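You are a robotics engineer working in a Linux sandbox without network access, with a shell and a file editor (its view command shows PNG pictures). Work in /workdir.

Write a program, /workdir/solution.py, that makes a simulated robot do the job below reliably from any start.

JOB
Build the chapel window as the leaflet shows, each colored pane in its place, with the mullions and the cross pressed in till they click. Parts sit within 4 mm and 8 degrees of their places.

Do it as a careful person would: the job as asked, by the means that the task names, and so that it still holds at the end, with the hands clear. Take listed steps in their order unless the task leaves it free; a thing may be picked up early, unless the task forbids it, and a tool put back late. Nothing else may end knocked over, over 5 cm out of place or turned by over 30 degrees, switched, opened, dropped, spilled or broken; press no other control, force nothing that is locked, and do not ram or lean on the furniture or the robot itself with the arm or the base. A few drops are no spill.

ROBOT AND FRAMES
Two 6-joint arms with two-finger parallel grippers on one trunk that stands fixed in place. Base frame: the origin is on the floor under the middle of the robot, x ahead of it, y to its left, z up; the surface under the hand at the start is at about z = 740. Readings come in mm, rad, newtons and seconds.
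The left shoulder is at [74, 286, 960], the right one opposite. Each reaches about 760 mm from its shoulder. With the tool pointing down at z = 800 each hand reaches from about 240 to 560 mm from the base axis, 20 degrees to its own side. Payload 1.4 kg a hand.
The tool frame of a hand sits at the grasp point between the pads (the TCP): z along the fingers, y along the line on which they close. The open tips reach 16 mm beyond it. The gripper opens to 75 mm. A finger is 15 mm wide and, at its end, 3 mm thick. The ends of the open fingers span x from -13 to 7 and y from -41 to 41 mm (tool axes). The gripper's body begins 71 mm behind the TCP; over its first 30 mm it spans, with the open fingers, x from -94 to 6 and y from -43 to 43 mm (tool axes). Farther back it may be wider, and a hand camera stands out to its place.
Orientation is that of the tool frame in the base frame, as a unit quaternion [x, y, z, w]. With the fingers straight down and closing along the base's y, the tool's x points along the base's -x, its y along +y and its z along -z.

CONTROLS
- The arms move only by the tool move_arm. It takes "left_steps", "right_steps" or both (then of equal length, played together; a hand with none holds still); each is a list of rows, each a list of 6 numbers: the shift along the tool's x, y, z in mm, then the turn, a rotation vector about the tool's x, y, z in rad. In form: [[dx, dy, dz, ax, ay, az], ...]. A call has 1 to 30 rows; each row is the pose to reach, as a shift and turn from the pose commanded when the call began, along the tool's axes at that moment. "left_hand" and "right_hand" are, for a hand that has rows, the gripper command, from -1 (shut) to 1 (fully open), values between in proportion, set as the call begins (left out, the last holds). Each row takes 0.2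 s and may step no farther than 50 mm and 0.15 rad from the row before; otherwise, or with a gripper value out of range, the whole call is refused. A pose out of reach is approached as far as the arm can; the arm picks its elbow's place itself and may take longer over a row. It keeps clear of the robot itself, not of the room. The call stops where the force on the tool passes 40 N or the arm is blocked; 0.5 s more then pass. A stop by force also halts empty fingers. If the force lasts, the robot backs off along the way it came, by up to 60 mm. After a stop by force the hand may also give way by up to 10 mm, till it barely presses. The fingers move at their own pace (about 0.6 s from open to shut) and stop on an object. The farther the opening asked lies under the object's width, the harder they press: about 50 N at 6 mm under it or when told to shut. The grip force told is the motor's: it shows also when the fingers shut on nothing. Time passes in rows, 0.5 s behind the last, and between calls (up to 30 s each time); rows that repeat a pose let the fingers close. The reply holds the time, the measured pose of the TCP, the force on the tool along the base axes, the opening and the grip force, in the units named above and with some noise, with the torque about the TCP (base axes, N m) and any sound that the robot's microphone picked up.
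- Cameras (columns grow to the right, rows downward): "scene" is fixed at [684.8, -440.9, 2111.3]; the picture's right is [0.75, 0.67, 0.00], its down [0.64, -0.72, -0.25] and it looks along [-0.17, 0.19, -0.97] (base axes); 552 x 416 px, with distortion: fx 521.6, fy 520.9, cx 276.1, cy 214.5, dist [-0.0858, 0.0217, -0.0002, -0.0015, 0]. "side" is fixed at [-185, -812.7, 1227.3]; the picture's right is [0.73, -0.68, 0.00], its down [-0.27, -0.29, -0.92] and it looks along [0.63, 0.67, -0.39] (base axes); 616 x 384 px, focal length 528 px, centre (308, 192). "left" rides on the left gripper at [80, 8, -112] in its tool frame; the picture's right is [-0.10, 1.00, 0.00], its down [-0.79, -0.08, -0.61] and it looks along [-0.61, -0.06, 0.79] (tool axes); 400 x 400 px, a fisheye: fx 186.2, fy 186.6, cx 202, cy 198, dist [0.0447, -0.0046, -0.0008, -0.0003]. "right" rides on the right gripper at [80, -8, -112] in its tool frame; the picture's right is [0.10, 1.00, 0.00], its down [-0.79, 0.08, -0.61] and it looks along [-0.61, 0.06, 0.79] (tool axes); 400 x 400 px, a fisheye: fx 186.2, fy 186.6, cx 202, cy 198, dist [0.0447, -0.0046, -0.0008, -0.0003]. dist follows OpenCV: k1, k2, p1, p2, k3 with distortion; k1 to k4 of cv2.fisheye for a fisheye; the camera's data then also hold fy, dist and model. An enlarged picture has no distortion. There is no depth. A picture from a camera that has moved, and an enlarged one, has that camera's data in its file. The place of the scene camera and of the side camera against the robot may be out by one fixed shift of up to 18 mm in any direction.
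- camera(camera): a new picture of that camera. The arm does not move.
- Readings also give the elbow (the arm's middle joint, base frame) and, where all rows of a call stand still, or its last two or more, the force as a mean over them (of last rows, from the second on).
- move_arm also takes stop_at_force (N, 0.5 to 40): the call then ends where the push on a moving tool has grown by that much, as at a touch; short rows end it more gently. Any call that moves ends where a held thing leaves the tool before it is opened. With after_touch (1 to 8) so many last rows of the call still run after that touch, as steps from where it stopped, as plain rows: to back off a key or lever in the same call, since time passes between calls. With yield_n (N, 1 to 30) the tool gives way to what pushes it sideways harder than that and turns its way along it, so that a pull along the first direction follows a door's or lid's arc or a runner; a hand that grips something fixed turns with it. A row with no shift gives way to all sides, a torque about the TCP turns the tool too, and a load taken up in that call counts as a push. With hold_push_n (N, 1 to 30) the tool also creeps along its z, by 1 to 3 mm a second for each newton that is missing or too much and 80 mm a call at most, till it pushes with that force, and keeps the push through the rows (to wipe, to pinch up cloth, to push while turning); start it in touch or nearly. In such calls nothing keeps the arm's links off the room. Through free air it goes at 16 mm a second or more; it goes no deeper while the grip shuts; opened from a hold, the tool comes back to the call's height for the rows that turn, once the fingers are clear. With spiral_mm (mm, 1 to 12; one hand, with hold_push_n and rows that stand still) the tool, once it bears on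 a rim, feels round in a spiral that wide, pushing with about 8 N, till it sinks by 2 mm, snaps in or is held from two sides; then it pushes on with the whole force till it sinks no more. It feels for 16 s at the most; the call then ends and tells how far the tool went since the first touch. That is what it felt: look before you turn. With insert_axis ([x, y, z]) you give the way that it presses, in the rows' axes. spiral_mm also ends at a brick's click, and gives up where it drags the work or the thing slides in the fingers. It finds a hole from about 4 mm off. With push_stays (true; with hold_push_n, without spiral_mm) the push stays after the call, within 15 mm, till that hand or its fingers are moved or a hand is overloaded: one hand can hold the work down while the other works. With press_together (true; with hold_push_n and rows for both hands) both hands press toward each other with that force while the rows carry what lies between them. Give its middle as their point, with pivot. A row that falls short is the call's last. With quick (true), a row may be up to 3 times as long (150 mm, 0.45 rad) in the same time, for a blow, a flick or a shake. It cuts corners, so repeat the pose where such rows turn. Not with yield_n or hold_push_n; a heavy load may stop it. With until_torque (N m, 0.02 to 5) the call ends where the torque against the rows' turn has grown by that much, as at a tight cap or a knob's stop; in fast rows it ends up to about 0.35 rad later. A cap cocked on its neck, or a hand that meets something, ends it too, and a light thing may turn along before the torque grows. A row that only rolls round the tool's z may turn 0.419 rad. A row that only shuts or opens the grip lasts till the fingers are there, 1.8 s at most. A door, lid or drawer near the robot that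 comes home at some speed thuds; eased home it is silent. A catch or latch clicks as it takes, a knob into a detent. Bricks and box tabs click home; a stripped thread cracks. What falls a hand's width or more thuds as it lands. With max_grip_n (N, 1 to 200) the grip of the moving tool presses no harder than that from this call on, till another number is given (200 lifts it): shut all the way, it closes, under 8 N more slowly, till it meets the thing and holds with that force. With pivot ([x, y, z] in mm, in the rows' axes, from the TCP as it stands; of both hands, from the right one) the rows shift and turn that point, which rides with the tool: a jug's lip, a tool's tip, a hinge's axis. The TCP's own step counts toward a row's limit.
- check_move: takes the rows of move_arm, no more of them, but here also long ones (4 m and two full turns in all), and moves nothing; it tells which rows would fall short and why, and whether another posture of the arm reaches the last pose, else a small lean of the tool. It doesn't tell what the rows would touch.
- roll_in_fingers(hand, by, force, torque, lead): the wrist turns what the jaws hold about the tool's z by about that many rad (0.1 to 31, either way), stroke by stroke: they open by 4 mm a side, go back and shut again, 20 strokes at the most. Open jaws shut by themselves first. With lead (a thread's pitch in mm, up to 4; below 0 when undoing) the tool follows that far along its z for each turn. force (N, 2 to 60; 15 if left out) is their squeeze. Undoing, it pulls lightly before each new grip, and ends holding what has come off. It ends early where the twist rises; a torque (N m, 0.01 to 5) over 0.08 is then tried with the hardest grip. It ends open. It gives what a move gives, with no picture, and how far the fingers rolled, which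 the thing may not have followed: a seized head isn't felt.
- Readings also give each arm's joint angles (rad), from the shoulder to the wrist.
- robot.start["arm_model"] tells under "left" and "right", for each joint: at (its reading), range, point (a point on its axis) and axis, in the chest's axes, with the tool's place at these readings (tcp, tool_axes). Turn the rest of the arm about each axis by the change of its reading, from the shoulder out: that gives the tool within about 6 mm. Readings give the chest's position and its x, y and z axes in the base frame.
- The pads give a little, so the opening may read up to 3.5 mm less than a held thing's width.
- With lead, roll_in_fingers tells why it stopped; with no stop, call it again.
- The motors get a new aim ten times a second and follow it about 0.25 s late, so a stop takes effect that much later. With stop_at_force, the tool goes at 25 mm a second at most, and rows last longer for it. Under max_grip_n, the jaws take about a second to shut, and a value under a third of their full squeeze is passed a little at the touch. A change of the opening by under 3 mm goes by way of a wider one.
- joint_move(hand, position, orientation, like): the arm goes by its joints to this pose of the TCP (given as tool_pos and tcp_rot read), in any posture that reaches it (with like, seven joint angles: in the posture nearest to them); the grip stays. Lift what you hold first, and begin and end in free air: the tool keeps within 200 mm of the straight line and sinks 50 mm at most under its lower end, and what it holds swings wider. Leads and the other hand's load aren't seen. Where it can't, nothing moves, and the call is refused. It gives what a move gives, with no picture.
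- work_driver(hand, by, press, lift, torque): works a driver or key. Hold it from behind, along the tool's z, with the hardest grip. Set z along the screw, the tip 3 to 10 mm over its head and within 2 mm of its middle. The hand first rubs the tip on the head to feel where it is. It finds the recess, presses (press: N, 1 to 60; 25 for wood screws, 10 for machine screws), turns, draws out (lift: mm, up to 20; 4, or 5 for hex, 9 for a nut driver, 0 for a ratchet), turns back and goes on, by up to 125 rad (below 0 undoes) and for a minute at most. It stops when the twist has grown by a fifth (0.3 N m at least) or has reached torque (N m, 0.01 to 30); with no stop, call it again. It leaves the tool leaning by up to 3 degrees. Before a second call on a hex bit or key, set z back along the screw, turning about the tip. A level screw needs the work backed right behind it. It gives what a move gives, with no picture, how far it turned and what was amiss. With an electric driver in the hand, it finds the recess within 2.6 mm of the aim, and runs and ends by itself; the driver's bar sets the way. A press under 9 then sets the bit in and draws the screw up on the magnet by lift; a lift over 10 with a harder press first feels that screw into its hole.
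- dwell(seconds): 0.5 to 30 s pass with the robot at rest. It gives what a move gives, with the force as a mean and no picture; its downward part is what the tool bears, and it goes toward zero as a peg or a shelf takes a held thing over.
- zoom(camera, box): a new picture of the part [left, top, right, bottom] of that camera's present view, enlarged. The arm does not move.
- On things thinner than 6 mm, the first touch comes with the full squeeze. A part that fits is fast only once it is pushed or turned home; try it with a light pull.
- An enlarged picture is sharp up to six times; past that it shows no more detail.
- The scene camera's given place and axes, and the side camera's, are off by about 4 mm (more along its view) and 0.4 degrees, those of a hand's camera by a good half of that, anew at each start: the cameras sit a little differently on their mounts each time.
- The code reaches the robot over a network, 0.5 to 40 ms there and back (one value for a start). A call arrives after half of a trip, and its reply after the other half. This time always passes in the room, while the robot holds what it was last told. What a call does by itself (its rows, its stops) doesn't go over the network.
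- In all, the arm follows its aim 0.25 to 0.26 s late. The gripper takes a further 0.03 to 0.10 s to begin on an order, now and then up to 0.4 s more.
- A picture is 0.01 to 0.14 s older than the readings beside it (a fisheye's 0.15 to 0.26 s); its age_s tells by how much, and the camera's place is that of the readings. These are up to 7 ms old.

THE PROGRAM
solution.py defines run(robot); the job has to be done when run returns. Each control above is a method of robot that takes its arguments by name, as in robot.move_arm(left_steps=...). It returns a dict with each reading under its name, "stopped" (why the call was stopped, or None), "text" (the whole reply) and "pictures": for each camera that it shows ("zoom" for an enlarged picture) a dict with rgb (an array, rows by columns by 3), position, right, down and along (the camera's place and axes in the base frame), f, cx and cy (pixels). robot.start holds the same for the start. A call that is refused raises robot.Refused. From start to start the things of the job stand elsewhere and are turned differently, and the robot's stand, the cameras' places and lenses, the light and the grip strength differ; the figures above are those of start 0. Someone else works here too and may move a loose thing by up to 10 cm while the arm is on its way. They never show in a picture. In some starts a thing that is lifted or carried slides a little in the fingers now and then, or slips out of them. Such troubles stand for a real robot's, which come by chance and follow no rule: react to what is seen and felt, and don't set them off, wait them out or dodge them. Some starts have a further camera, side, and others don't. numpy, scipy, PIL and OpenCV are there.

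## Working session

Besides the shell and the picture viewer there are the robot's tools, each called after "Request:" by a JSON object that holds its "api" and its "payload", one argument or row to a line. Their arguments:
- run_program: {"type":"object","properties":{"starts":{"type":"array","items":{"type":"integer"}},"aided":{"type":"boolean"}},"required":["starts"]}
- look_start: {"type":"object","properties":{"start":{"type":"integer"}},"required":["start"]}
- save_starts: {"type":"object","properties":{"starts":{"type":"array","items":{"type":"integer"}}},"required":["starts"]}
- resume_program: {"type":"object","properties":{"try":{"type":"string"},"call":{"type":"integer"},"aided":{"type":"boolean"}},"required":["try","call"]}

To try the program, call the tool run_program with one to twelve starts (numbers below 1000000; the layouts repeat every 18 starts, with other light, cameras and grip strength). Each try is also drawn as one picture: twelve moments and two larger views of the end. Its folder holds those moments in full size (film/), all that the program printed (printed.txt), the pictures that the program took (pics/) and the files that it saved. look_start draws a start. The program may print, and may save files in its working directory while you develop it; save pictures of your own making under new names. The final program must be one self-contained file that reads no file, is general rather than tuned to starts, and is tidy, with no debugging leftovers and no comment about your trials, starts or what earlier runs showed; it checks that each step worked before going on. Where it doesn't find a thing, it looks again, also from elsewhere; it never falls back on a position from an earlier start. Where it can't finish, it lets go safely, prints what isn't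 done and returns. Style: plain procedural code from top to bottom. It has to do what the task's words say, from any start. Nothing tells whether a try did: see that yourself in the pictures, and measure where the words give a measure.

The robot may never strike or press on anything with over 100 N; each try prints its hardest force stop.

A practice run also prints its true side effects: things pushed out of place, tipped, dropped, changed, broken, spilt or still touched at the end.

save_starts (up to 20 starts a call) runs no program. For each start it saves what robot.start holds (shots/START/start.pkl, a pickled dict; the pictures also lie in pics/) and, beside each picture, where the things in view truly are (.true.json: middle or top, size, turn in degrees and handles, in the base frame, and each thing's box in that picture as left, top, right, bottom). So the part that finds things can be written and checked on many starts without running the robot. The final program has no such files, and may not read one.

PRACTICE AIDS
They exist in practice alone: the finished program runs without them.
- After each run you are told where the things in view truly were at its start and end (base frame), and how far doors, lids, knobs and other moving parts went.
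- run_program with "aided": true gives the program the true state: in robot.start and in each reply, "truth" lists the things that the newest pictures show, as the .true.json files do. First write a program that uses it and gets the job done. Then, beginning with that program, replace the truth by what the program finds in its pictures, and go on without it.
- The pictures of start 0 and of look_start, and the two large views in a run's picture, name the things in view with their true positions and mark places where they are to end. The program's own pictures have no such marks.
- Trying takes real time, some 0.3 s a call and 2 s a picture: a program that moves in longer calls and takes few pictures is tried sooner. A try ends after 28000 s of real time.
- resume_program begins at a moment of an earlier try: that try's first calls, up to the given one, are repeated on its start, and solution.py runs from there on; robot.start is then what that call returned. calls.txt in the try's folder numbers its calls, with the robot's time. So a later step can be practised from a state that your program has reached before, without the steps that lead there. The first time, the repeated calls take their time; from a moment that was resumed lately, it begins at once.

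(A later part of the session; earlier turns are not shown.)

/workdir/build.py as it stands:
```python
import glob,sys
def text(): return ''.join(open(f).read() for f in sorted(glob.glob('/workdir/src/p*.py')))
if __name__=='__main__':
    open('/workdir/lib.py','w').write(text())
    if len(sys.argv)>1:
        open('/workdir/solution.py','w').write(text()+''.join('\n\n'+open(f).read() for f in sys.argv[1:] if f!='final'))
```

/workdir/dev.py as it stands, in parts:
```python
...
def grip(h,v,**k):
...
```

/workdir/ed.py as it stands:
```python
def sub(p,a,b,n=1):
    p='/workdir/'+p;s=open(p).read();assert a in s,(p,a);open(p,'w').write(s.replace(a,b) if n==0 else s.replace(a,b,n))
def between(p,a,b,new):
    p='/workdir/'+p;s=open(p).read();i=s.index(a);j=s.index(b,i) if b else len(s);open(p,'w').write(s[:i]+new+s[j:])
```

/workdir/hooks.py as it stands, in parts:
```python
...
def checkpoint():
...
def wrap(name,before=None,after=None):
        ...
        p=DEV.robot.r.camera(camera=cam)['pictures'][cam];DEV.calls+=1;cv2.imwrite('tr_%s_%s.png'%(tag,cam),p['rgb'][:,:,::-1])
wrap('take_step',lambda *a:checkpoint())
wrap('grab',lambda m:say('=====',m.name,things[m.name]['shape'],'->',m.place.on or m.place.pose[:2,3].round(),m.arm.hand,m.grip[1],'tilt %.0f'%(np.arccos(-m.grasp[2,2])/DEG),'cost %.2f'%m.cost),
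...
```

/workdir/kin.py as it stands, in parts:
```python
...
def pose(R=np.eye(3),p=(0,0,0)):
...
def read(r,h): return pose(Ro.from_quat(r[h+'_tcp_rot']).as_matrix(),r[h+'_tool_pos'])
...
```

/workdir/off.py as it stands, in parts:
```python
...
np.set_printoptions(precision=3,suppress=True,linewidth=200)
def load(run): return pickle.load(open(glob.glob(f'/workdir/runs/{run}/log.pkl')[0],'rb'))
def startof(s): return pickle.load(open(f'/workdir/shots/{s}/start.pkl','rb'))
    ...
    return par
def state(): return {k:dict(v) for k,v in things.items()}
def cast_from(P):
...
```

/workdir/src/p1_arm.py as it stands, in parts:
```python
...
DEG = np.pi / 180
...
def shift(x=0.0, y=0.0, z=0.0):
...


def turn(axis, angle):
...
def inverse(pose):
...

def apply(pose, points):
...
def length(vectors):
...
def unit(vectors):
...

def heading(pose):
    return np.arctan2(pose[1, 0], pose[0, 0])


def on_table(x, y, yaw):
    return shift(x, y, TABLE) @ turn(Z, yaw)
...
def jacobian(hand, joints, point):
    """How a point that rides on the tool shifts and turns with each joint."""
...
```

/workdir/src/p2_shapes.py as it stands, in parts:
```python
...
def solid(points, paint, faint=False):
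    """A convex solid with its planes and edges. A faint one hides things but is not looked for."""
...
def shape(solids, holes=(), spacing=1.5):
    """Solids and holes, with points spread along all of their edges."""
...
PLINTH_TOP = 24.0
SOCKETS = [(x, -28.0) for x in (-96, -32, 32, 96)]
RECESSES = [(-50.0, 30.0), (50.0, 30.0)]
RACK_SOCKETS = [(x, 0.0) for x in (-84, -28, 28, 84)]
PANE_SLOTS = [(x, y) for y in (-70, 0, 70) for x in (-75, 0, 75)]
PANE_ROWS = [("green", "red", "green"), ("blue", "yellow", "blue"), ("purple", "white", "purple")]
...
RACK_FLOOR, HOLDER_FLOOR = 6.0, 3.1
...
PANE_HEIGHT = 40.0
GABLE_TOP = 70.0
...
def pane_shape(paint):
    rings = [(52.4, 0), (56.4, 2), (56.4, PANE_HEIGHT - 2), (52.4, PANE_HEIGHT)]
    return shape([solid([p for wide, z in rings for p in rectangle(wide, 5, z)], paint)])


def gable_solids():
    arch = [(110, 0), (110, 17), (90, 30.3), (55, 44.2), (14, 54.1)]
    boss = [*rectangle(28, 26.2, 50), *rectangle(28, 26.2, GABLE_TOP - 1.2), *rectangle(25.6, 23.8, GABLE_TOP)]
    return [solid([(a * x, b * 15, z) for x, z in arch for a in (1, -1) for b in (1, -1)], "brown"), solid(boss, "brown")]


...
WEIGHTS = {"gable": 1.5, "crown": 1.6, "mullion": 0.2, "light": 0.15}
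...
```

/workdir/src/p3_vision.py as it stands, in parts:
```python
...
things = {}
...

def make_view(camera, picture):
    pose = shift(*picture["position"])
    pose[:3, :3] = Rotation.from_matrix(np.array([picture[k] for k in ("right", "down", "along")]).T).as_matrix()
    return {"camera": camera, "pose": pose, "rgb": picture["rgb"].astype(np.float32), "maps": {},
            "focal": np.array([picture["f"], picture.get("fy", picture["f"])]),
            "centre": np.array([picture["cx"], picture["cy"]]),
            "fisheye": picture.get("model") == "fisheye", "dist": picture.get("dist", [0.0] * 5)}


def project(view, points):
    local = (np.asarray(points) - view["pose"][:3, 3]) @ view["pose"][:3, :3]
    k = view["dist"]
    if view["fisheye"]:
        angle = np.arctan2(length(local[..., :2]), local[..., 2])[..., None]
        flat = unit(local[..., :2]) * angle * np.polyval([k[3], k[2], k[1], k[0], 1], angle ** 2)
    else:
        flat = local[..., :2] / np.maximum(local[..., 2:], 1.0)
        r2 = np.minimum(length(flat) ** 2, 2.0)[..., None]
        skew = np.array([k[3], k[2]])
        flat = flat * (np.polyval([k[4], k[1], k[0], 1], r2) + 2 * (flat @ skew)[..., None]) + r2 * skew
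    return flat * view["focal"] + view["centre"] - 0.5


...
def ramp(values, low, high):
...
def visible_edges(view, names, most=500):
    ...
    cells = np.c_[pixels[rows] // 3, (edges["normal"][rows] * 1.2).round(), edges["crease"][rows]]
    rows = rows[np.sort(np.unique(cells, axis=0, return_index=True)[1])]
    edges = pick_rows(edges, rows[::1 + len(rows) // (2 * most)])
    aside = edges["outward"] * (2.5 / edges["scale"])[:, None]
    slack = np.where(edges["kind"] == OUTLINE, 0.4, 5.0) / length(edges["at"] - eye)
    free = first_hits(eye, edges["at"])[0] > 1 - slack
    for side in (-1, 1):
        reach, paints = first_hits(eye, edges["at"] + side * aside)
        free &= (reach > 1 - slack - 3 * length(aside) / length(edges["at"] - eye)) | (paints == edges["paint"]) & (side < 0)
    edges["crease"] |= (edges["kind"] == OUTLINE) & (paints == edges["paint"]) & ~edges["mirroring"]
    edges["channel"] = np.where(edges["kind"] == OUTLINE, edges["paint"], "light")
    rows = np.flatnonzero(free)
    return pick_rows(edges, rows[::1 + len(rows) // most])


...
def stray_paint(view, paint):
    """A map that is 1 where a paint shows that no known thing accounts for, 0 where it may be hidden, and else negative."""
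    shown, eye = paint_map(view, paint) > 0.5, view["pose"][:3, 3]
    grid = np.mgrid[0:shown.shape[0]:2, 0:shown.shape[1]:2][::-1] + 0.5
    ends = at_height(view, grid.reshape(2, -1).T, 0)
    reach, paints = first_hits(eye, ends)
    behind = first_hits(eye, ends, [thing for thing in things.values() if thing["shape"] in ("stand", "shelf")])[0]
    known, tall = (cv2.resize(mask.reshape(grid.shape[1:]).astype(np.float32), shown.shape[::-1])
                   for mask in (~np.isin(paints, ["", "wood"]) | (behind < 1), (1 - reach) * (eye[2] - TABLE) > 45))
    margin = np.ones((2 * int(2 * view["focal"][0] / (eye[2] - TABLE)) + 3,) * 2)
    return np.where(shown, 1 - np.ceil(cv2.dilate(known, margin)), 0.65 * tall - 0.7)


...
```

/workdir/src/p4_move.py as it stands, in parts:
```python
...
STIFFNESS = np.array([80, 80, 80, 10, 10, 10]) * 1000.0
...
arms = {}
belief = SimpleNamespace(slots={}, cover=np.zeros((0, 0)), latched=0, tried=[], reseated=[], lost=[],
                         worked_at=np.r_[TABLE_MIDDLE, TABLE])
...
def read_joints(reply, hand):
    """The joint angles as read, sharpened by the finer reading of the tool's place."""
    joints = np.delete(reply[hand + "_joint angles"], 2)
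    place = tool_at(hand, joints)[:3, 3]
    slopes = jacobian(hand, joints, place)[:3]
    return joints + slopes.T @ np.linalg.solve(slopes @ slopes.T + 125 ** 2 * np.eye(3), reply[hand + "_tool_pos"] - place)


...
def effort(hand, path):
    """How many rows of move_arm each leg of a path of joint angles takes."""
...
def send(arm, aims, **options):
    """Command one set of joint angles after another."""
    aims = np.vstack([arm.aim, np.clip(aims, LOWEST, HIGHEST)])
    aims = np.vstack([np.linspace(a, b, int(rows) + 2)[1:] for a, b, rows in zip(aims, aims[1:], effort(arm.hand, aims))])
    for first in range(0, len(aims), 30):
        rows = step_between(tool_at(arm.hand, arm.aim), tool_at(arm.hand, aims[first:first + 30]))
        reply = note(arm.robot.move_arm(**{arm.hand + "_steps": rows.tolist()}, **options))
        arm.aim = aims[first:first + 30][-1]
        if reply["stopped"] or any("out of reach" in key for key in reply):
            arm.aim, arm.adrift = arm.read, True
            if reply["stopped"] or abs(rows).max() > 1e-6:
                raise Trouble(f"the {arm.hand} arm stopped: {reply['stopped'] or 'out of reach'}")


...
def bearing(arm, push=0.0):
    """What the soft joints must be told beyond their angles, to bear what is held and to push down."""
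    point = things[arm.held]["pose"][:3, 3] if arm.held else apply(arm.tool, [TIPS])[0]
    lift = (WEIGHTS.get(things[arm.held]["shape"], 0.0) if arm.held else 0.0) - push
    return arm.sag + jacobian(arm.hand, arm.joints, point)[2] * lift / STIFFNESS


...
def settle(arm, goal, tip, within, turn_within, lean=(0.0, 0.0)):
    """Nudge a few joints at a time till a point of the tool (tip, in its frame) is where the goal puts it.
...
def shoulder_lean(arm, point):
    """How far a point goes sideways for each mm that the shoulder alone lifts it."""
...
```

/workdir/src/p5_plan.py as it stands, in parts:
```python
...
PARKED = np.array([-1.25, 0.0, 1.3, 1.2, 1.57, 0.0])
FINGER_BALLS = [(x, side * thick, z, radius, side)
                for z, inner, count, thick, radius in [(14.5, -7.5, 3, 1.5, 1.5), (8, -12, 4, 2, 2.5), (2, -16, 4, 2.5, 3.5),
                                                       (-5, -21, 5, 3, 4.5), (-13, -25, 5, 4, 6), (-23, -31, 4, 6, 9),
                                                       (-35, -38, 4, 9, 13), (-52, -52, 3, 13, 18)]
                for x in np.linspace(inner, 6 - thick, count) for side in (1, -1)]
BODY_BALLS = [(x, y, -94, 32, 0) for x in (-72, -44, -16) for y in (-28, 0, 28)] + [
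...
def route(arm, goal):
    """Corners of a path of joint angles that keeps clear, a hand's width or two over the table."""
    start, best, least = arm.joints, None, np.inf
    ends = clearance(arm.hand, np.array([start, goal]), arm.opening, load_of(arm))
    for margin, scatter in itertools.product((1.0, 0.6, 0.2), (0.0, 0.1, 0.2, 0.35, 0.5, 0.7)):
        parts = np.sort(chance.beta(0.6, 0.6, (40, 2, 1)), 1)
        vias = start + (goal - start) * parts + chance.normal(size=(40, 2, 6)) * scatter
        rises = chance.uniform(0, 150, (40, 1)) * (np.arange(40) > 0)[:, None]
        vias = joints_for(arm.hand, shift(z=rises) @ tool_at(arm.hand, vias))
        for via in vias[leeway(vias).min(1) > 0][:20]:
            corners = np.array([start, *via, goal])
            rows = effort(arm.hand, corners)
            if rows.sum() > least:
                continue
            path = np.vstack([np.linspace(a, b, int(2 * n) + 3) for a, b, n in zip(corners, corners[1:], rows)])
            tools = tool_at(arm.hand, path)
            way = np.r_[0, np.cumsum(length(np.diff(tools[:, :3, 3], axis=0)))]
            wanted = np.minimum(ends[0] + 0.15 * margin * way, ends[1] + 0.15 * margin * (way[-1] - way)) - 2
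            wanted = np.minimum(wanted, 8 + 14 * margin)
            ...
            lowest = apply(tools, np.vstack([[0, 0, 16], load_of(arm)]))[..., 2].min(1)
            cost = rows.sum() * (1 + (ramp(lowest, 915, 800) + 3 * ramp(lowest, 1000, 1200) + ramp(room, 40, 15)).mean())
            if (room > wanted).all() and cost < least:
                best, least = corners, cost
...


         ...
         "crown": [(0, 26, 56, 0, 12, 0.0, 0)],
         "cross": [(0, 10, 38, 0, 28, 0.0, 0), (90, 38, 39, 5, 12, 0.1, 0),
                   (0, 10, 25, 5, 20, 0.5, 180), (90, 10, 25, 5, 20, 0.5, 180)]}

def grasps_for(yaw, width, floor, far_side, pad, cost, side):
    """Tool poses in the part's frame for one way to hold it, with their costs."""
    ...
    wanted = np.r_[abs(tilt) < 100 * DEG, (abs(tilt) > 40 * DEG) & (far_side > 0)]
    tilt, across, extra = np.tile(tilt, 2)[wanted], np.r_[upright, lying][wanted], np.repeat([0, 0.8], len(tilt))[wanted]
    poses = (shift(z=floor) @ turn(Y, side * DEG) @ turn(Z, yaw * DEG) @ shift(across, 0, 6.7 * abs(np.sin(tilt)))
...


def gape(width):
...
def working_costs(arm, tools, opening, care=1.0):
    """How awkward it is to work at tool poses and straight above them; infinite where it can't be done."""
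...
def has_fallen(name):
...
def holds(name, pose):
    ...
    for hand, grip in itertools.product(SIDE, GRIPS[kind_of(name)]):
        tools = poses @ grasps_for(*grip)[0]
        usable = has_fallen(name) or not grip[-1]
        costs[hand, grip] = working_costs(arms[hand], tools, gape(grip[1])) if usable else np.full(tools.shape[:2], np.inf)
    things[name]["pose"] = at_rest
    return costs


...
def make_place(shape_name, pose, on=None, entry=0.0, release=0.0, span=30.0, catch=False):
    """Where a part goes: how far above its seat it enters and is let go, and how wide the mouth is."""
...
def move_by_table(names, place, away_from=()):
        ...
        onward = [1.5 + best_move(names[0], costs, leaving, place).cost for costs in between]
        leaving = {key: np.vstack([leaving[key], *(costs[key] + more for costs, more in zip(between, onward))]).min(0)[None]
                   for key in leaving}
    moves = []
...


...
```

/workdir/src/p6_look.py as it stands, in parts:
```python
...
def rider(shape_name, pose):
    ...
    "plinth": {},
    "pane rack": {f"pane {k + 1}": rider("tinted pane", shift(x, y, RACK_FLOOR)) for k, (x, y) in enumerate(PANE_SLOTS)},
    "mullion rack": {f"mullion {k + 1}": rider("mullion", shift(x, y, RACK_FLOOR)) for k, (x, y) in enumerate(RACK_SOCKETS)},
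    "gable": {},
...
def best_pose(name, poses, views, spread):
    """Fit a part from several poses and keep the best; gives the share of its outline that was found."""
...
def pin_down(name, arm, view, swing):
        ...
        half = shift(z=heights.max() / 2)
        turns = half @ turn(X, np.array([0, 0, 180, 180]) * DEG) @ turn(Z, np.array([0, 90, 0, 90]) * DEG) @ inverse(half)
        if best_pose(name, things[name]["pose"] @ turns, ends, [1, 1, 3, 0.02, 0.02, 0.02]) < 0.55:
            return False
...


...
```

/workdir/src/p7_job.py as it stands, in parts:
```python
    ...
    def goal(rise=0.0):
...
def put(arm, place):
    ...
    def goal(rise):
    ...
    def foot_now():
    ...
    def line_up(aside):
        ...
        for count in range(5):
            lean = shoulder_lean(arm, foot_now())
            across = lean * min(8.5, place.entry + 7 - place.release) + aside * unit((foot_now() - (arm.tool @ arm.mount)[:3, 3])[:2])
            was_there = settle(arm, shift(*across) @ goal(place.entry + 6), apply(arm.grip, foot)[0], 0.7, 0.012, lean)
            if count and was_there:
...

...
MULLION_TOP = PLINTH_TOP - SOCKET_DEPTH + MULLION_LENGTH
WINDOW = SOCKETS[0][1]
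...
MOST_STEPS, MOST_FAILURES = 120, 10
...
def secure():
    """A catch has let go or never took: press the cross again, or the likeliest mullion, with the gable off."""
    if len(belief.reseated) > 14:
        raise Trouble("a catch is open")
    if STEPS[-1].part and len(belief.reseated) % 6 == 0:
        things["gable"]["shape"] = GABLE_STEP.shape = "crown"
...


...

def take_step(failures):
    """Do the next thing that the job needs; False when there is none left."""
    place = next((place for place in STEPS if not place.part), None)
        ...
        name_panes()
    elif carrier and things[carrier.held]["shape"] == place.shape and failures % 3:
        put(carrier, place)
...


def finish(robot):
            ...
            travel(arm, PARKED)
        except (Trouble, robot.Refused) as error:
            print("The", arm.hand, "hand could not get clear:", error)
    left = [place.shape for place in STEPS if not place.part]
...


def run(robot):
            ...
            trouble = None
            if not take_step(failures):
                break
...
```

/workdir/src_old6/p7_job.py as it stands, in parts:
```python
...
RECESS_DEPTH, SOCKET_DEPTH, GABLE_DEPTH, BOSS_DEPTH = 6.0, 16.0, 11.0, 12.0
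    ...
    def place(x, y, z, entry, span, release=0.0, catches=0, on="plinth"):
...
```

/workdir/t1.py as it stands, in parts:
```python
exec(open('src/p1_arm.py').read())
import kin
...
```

```bash
cd /workdir && python3 - <<'E'
from ed import sub
sub('src/p2_shapes.py','[(52.4, 0), (56.4, 2), (56.4, PANE_HEIGHT - 2), (52.4, PANE_HEIGHT)]','[(52.3, 0), (56.3, 2), (56.3, PANE_HEIGHT - 2), (52.3, PANE_HEIGHT)]')
sub('src/p2_shapes.py','''    return [solid([(a * x, b * 15, z) for x, z in arch for a in (1, -1) for b in (1, -1)], "brown"), solid(boss, "brown")]''',
'''    body = [(a * x, b * 15, z) for x, z in arch for a in (1, -1) for b in (1, -1)]
    return [solid(body, "brown"), solid(boss, "brown")]''')
sub('src/p3_vision.py','''        free &= (reach > 1 - slack - 3 * length(aside) / length(edges["at"] - eye)) | (paints == edges["paint"]) & (side < 0)''',
'''        uncovered = reach > 1 - slack - 3 * length(aside) / length(edges["at"] - eye)
        free &= uncovered | (paints == edges["paint"]) & (side < 0)''')
sub('src/p3_vision.py','"""A map that is 1 where a paint shows that no known thing accounts for, 0 where it may be hidden, and else negative."""',
'"""A map: 1 where a paint shows that no known thing accounts for, 0 where it may be hidden, else negative."""')
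sub('src/p4_move.py','''    return joints + slopes.T @ np.linalg.solve(slopes @ slopes.T + 125 ** 2 * np.eye(3), reply[hand + "_tool_pos"] - place)''',
'''    miss = reply[hand + "_tool_pos"] - place
    return joints + slopes.T @ np.linalg.solve(slopes @ slopes.T + 125 ** 2 * np.eye(3), miss)''')
sub('src/p4_move.py','''    aims = np.vstack([np.linspace(a, b, int(rows) + 2)[1:] for a, b, rows in zip(aims, aims[1:], effort(arm.hand, aims))])''',
'''    legs = zip(aims, aims[1:], effort(arm.hand, aims))
    aims = np.vstack([np.linspace(a, b, int(rows) + 2)[1:] for a, b, rows in legs])''')
sub('src/p5_plan.py','''FINGER_BALLS = [(x, side * thick, z, radius, side)
                for z, inner, count, thick, radius in [(14.5, -7.5, 3, 1.5, 1.5), (8, -12, 4, 2, 2.5), (2, -16, 4, 2.5, 3.5),
                                                       (-5, -21, 5, 3, 4.5), (-13, -25, 5, 4, 6), (-23, -31, 4, 6, 9),
                                                       (-35, -38, 4, 9, 13), (-52, -52, 3, 13, 18)]
                for x in np.linspace(inner, 6 - thick, count) for side in (1, -1)]''',
'''
# The hand as balls: x, y, z, radius, and the way in which each moves as the fingers open.
FINGER_RINGS = [(14.5, -7.5, 3, 1.5, 1.5), (8, -12, 4, 2, 2.5), (2, -16, 4, 2.5, 3.5), (-5, -21, 5, 3, 4.5),
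                (-13, -25, 5, 4, 6), (-23, -31, 4, 6, 9), (-35, -38, 4, 9, 13), (-52, -52, 3, 13, 18)]
FINGER_BALLS = [(x, side * thick, z, radius, side) for z, inner, count, thick, radius in FINGER_RINGS
                for x in np.linspace(inner, 6 - thick, count) for side in (1, -1)]''')
sub('src/p5_plan.py','''            cost = rows.sum() * (1 + (ramp(lowest, 915, 800) + 3 * ramp(lowest, 1000, 1200) + ramp(room, 40, 15)).mean())''',
'''            risk = ramp(lowest, 915, 800) + 3 * ramp(lowest, 1000, 1200) + ramp(room, 40, 15)
            cost = rows.sum() * (1 + risk.mean())''')
sub('src/p5_plan.py','''    tilt, across, extra = np.tile(tilt, 2)[wanted], np.r_[upright, lying][wanted], np.repeat([0, 0.8], len(tilt))[wanted]''',
'''    tilt, across, extra = np.array([np.tile(tilt, 2), np.r_[upright, lying], np.repeat([0, 0.8], len(tilt))])[:, wanted]''')
sub('src/p5_plan.py','''        tools = poses @ grasps_for(*grip)[0]
        usable = has_fallen(name) or not grip[-1]
        costs[hand, grip] = working_costs(arms[hand], tools, gape(grip[1])) if usable else np.full(tools.shape[:2], np.inf)''',
'''        tools = poses @ grasps_for(*grip)[0]
        if has_fallen(name) or not grip[-1]:
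            costs[hand, grip] = working_costs(arms[hand], tools, gape(grip[1]))
        else:
            costs[hand, grip] = np.full(tools.shape[:2], np.inf)''')
sub('src/p5_plan.py','''        leaving = {key: np.vstack([leaving[key], *(costs[key] + more for costs, more in zip(between, onward))]).min(0)[None]
                   for key in leaving}''',
'''        for key in leaving:
            by_spots = [costs[key] + more for costs, more in zip(between, onward)]
            leaving[key] = np.vstack([leaving[key], *by_spots]).min(0)[None]''')
sub('src/p6_look.py','''    "pane rack": {f"pane {k + 1}": rider("tinted pane", shift(x, y, RACK_FLOOR)) for k, (x, y) in enumerate(PANE_SLOTS)},
    "mullion rack": {f"mullion {k + 1}": rider("mullion", shift(x, y, RACK_FLOOR)) for k, (x, y) in enumerate(RACK_SOCKETS)},''',
'''    "pane rack": {f"pane {k}": rider("tinted pane", shift(*at, RACK_FLOOR)) for k, at in enumerate(PANE_SLOTS, 1)},
    "mullion rack": {f"mullion {k}": rider("mullion", shift(*at, RACK_FLOOR)) for k, at in enumerate(RACK_SOCKETS, 1)},''')
sub('src/p6_look.py','''        turns = half @ turn(X, np.array([0, 0, 180, 180]) * DEG) @ turn(Z, np.array([0, 90, 0, 90]) * DEG) @ inverse(half)
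        if best_pose(name, things[name]["pose"] @ turns, ends, [1, 1, 3, 0.02, 0.02, 0.02]) < 0.55:''',
'''        turns = turn(X, np.array([0, 0, 180, 180]) * DEG) @ turn(Z, np.array([0, 90, 0, 90]) * DEG)
        poses = things[name]["pose"] @ half @ turns @ inverse(half)
        if best_pose(name, poses, ends, [1, 1, 3, 0.02, 0.02, 0.02]) < 0.55:''')
sub('src/p7_job.py','''            lean = shoulder_lean(arm, foot_now())
            across = lean * min(8.5, place.entry + 7 - place.release) + aside * unit((foot_now() - (arm.tool @ arm.mount)[:3, 3])[:2])
            was_there = settle(arm, shift(*across) @ goal(place.entry + 6), apply(arm.grip, foot)[0], 0.7, 0.012, lean)''',
'''            lean, away = shoulder_lean(arm, foot_now()), unit((foot_now() - (arm.tool @ arm.mount)[:3, 3])[:2])
            across = lean * min(8.5, place.entry + 7 - place.release) + aside * away
            was_there = settle(arm, shift(*across) @ goal(place.entry + 6), apply(arm.grip, foot)[0], 0.7, 0.012, lean)''')
E
grep -n "^STEPS" -A12 src/p7_job.py; sed -n 290,298p src/p7_job.py
cat > unused.py <<'E'
import ast,collections,build
t=build.text();T=ast.parse(t)
names=collections.Counter(n.id for n in ast.walk(T) if isinstance(n,ast.Name) and isinstance(n.ctx,ast.Load))
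for n in T.body:
    if isinstance(n,(ast.FunctionDef,ast.ClassDef)) and not names[n.name]: print('unused',n.name)
    if isinstance(n,ast.Assign):
        for x in ast.walk(n.targets[0]):
            if isinstance(x,ast.Name) and not names[x.id]: print('unused',x.id)
import builtins
top={x.id for n in T.body if isinstance(n,ast.Assign) for x in ast.walk(n.targets[0]) if isinstance(x,ast.Name)}|{n.name for n in T.body if isinstance(n,(ast.FunctionDef,ast.ClassDef))}|{(a.asname or a.name) for n in T.body if isinstance(n,(ast.Import,ast.ImportFrom)) for a in n.names}
for f in T.body:
    if isinstance(f,ast.FunctionDef):
        loads={n.id for n in ast.walk(f) if isinstance(n,ast.Name) and isinstance(n.ctx,ast.Load)}
        stores={n.id for n in ast.walk(f) if isinstance(n,ast.Name) and isinstance(n.ctx,ast.Store)}|{a.arg for a in ast.walk(f) if isinstance(a,ast.arg)}|{n.name for n in ast.walk(f) if isinstance(n,ast.FunctionDef) and n is not f}|{n.name for n in ast.walk(f) if isinstance(n,ast.ExceptHandler) and n.name}
        for s in stores-loads-{'_'}: print(f.name,'unused local',s)
        for s in loads-stores-top-set(dir(builtins)): print(f.name,'UNDEFINED',s)
        for s in stores&top: print(f.name,'shadows',s)
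for i,l in enumerate(t.split('\n')):
    if len(l)>120: print('long',i+1,len(l))
E
python3 unused.py
```

```text
230:STEPS = [
231-    *(make_place("light", shift(x, y, PLINTH_TOP - RECESS_DEPTH), "plinth", RECESS_DEPTH, span=25) for x, y in RECESSES),
232-    *(make_place("mullion", shift(x, y, PLINTH_TOP - SOCKET_DEPTH), "plinth", SOCKET_DEPTH, span=25, catch=True)
233-      for x, y in SOCKETS),
234-    *(make_place(paint + " pane", shift(x, WINDOW, z), "plinth", MULLION_TOP - z, MULLION_TOP - z - 3, span=42)
235-      for z, paints in zip(PLINTH_TOP + PANE_HEIGHT * np.arange(3), PANE_ROWS) for x, paint in zip((-64, 0, 64), paints)),
236-    make_place("gable", shift(0, WINDOW, MULLION_TOP - GABLE_DEPTH), "plinth", GABLE_DEPTH, GABLE_DEPTH + 1.5, span=110),
237-    make_place("cross", shift(z=GABLE_TOP - BOSS_DEPTH), "gable", BOSS_DEPTH, 5.0, span=22, catch=True),
238-]
239-MULLION_STEPS, GABLE_STEP = STEPS[2:6], STEPS[-2]
240-MOST_STEPS, MOST_FAILURES = 120, 10
241-
242-

def press_cross():
    """Come down on the cross once more with the shut finger tips, wherever the gable stands."""
    poses, costs = grasps_for(0, 0, 0, 0, 0, 0, 0)
    tools = shift(*top_of("gable") + [0, 0, 6]) @ turn(Z, np.arange(0, 360, 30) * DEG)[:, None] @ poses
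    arm, costs = min(((arm, working_costs(arm, tools, 0) + costs) for arm in arms.values()), key=lambda way: way[1].min())
    if np.isfinite(costs.min()):
        travel(arm, joints_for(arm.hand, shift(z=25) @ tools.reshape(-1, 4, 4)[costs.argmin()]), 20)
        inspect(arm, "gable")
unused heading
unused run
make_view shadows picture
bearing shadows lift
grasps_for unused local width
long 1709 121
long 1713 122
long 1714 121
long 1773 122
```

```bash
cd /workdir && python3 - <<'E'
from ed import sub,between
sub('src/p1_arm.py','''def heading(pose):
    return np.arctan2(pose[1, 0], pose[0, 0])


''','')
sub('hooks.py','def state():','def heading(pose): return np.arctan2(pose[1,0],pose[0,0])\ndef state():')
sub('off.py','def load(run)','def heading(pose): return np.arctan2(pose[1,0],pose[0,0])\ndef load(run)')
s=open('src/p3_vision.py').read()
a=s.index('def make_view');b=s.index('def project')
s=s[:a]+s[a:b].replace('picture','shot')+s[b:]
open('src/p3_vision.py','w').write(s)
sub('src/p4_move.py','''    lift = (WEIGHTS.get(things[arm.held]["shape"], 0.0) if arm.held else 0.0) - push
    return arm.sag + jacobian(arm.hand, arm.joints, point)[2] * lift / STIFFNESS''',
'''    weight = WEIGHTS.get(things[arm.held]["shape"], 0.0) if arm.held else 0.0
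    return arm.sag + jacobian(arm.hand, arm.joints, point)[2] * (weight - push) / STIFFNESS''')
s=open('src/p7_job.py').read()
a=s.index('STEPS = [');b=s.index('MULLION_STEPS, GABLE_STEP')
s=s[:a]+'''LIGHT_STEPS = [make_place("light", shift(*at, PLINTH_TOP - RECESS_DEPTH), "plinth", RECESS_DEPTH, span=25)
               for at in RECESSES]
MULLION_STEPS = [make_place("mullion", shift(*at, PLINTH_TOP - SOCKET_DEPTH), "plinth", SOCKET_DEPTH, span=25, catch=True)
                 for at in SOCKETS]
PANE_STEPS = [make_place(paint + " pane", shift(x, WINDOW, z), "plinth", MULLION_TOP - z, MULLION_TOP - z - 3, span=42)
              for z, paints in zip(PLINTH_TOP + PANE_HEIGHT * np.arange(3), PANE_ROWS)
              for x, paint in zip((-64, 0, 64), paints)]
GABLE_STEP = make_place("gable", shift(0, WINDOW, MULLION_TOP - GABLE_DEPTH), "plinth", GABLE_DEPTH, GABLE_DEPTH + 1.5,
                        span=110)
CROSS_STEP = make_place("cross", shift(z=GABLE_TOP - BOSS_DEPTH), "gable", BOSS_DEPTH, 5.0, span=22, catch=True)
STEPS = [*LIGHT_STEPS, *MULLION_STEPS, *PANE_STEPS, GABLE_STEP, CROSS_STEP]
'''+s[s.index('MOST_STEPS, MOST_FAILURES'):]
s=s.replace('STEPS[-1].part','CROSS_STEP.part')
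s=s.replace('''MULLION_STEPS = [make_place("mullion", shift(*at, PLINTH_TOP - SOCKET_DEPTH), "plinth", SOCKET_DEPTH, span=25, catch=True)
                 for at in SOCKETS]''','''MULLION_STEPS = [make_place("mullion", shift(*at, PLINTH_TOP - SOCKET_DEPTH), "plinth", SOCKET_DEPTH, span=25,
                            catch=True) for at in SOCKETS]''')
open('src/p7_job.py','w').write(s)
sub('src/p7_job.py','''    arm, costs = min(((arm, working_costs(arm, tools, 0) + costs) for arm in arms.values()), key=lambda way: way[1].min())
''','''    ways = [(arm, working_costs(arm, tools, 0) + costs) for arm in arms.values()]
    arm, costs = min(ways, key=lambda way: way[1].min())
''')
sub('src/p7_job.py','''def take_step(failures):
    """Do the next thing that the job needs; False when there is none left."""''','''def take_step(keep_grasp):
    """Do the next thing that the job needs; False when there is none left.

    A part that is still held after a failure is tried again as it is, or set down for a new grasp.
    """''')
sub('src/p7_job.py','== place.shape and failures % 3:','== place.shape and keep_grasp:')
sub('src/p7_job.py','if not take_step(failures):','if not take_step(keep_grasp=failures % TRIES_PER_GRASP > 0):')
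sub('src/p7_job.py','MOST_STEPS, MOST_FAILURES = 120, 10','MOST_STEPS, MOST_FAILURES, TRIES_PER_GRASP = 120, 10, 3\nMOST_PRESSES, PRESSES_PER_ROUND = 15, 6')
sub('src/p7_job.py','if len(belief.reseated) > 14:','if len(belief.reseated) >= MOST_PRESSES:')
sub('src/p7_job.py','len(belief.reseated) % 6 == 0','len(belief.reseated) % PRESSES_PER_ROUND == 0')
sub('src/p7_job.py','''        except (Trouble, robot.Refused) as error:
            trouble, failures''','''        except (Trouble, robot.Refused, ValueError, cv2.error) as error:
            trouble, failures''')
sub('src/p7_job.py','''        except (Trouble, robot.Refused) as error:
            print("The"''','''        except (Trouble, robot.Refused, ValueError, cv2.error) as error:
            print("The"''')
sub('src/p5_plan.py','def grasps_for(yaw, width, floor,','def grasps_for(yaw, _width, floor,')
sub('hooks.py',"wrap('take_step',lambda *a:checkpoint())","wrap('take_step',lambda *a,**k:checkpoint())")
E
python3 unused.py; python3 build.py hooks.py && cd /tmp && python3 -c "
import sys;sys.path.insert(0,'/workdir');import solution;print(len(solution.STEPS))" && cd /workdir && cat t24.py | head -30
```

```text
unused run
grasps_for unused local _width
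17
exec(open('t15.py').read().split("if __name__")[0])
for s in map(int,sys.argv[1:]):
    full_world(s);out=[];belief.tried.clear()
    for p in STEPS: p.part=None
    V=make_view('scene',startof(s)['pictures']['scene']);V['maps']={'table':np.ones(V['rgb'].shape[:2],np.float32)}
    scene_view=lambda:V
    t=time.time()
    for place in STEPS:
        o=''
        for _ in range(8):
            try: move=next_move(place)
            except Trouble as e: o+='--';n=loose_parts(place.shape)[0];place.part=n;things[n].update(pose=place_pose(place),base='plinth');break
            o+='%s%s%d/%d(%.1f)'%('' if move.place is place else '['+move.name[0]+move.name[-1]+'@%d,%d]'%tuple(move.place.pose[:2,3]),move.arm.hand[0],move.grip[1],np.arccos(-move.grasp[2,2])/DEG,move.cost)
            things[move.name].update(base='plinth' if move.place.on else move.name,pose=place_pose(move.place));move.place.part=move.name
            if place.part: break
        out.append(o)
    things['gable']['shape']=GABLE_STEP.shape='crown';things.pop('cross');m=move_by_table(['gable'],GABLE_STEP);GABLE_STEP.shape='gable'
    poses,costs=grasps_for(0,0,0,0,0,0,0);tools=shift(*top_of('gable')+[0,0,6])@turn(Z,np.arange(0,360,30)*DEG)[:,None]@poses
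    out.append('CROWN %.1f press %.1f'%(m.cost,min((working_costs(a,tools,0)+costs).min() for a in arms.values())))
    print(s,'%.0fs'%(time.time()-t),' '.join(out),flush=True)
```

```bash
cd /workdir && python3 - <<'E'
from ed import sub
sub('src/p5_plan.py','"cross": [(0, 10, 38, 0, 28, 0.0, 0), (90, 38, 39, 5, 12, 0.1, 0),','"cross": [(90, 38, 39, 5, 12, 0.0, 0), (0, 10, 38, 0, 28, 0.1, 0),')
E
python3 build.py hooks.py && cd /tmp && python3 -c "
import sys;sys.path.insert(0,'/workdir');import solution;print(len(solution.STEPS))" && cd /workdir && timeout 500 python3 t24.py 3 2>&1 | tail -3; df -h /workdir | tail -1
```

```text
17
3 30s l38/24(0.0) l38/24(0.0) l16/32(0.3) l16/40(0.3) l16/40(0.4) l16/48(0.5) [p2@273,-108]r56/24(1.6)l56/24(0.0) l56/48(0.5) [p3@299,-40]r56/24(1.7)l56/32(0.2) l56/48(0.9) [p8@267,-44]r56/24(1.6)l56/24(0.0) r56/48(1.3) [p4@385,-8]r56/24(1.6)l56/24(0.0) [p7@267,-160]r56/24(1.6)l56/24(0.0) [p5@266,-89]r56/24(1.7)l56/32(0.2) l28/32(0.2) l38/32(1.5) CROWN 7.1 press 0.3
/dev/vda        252G  4.6G   77G   6% /
```

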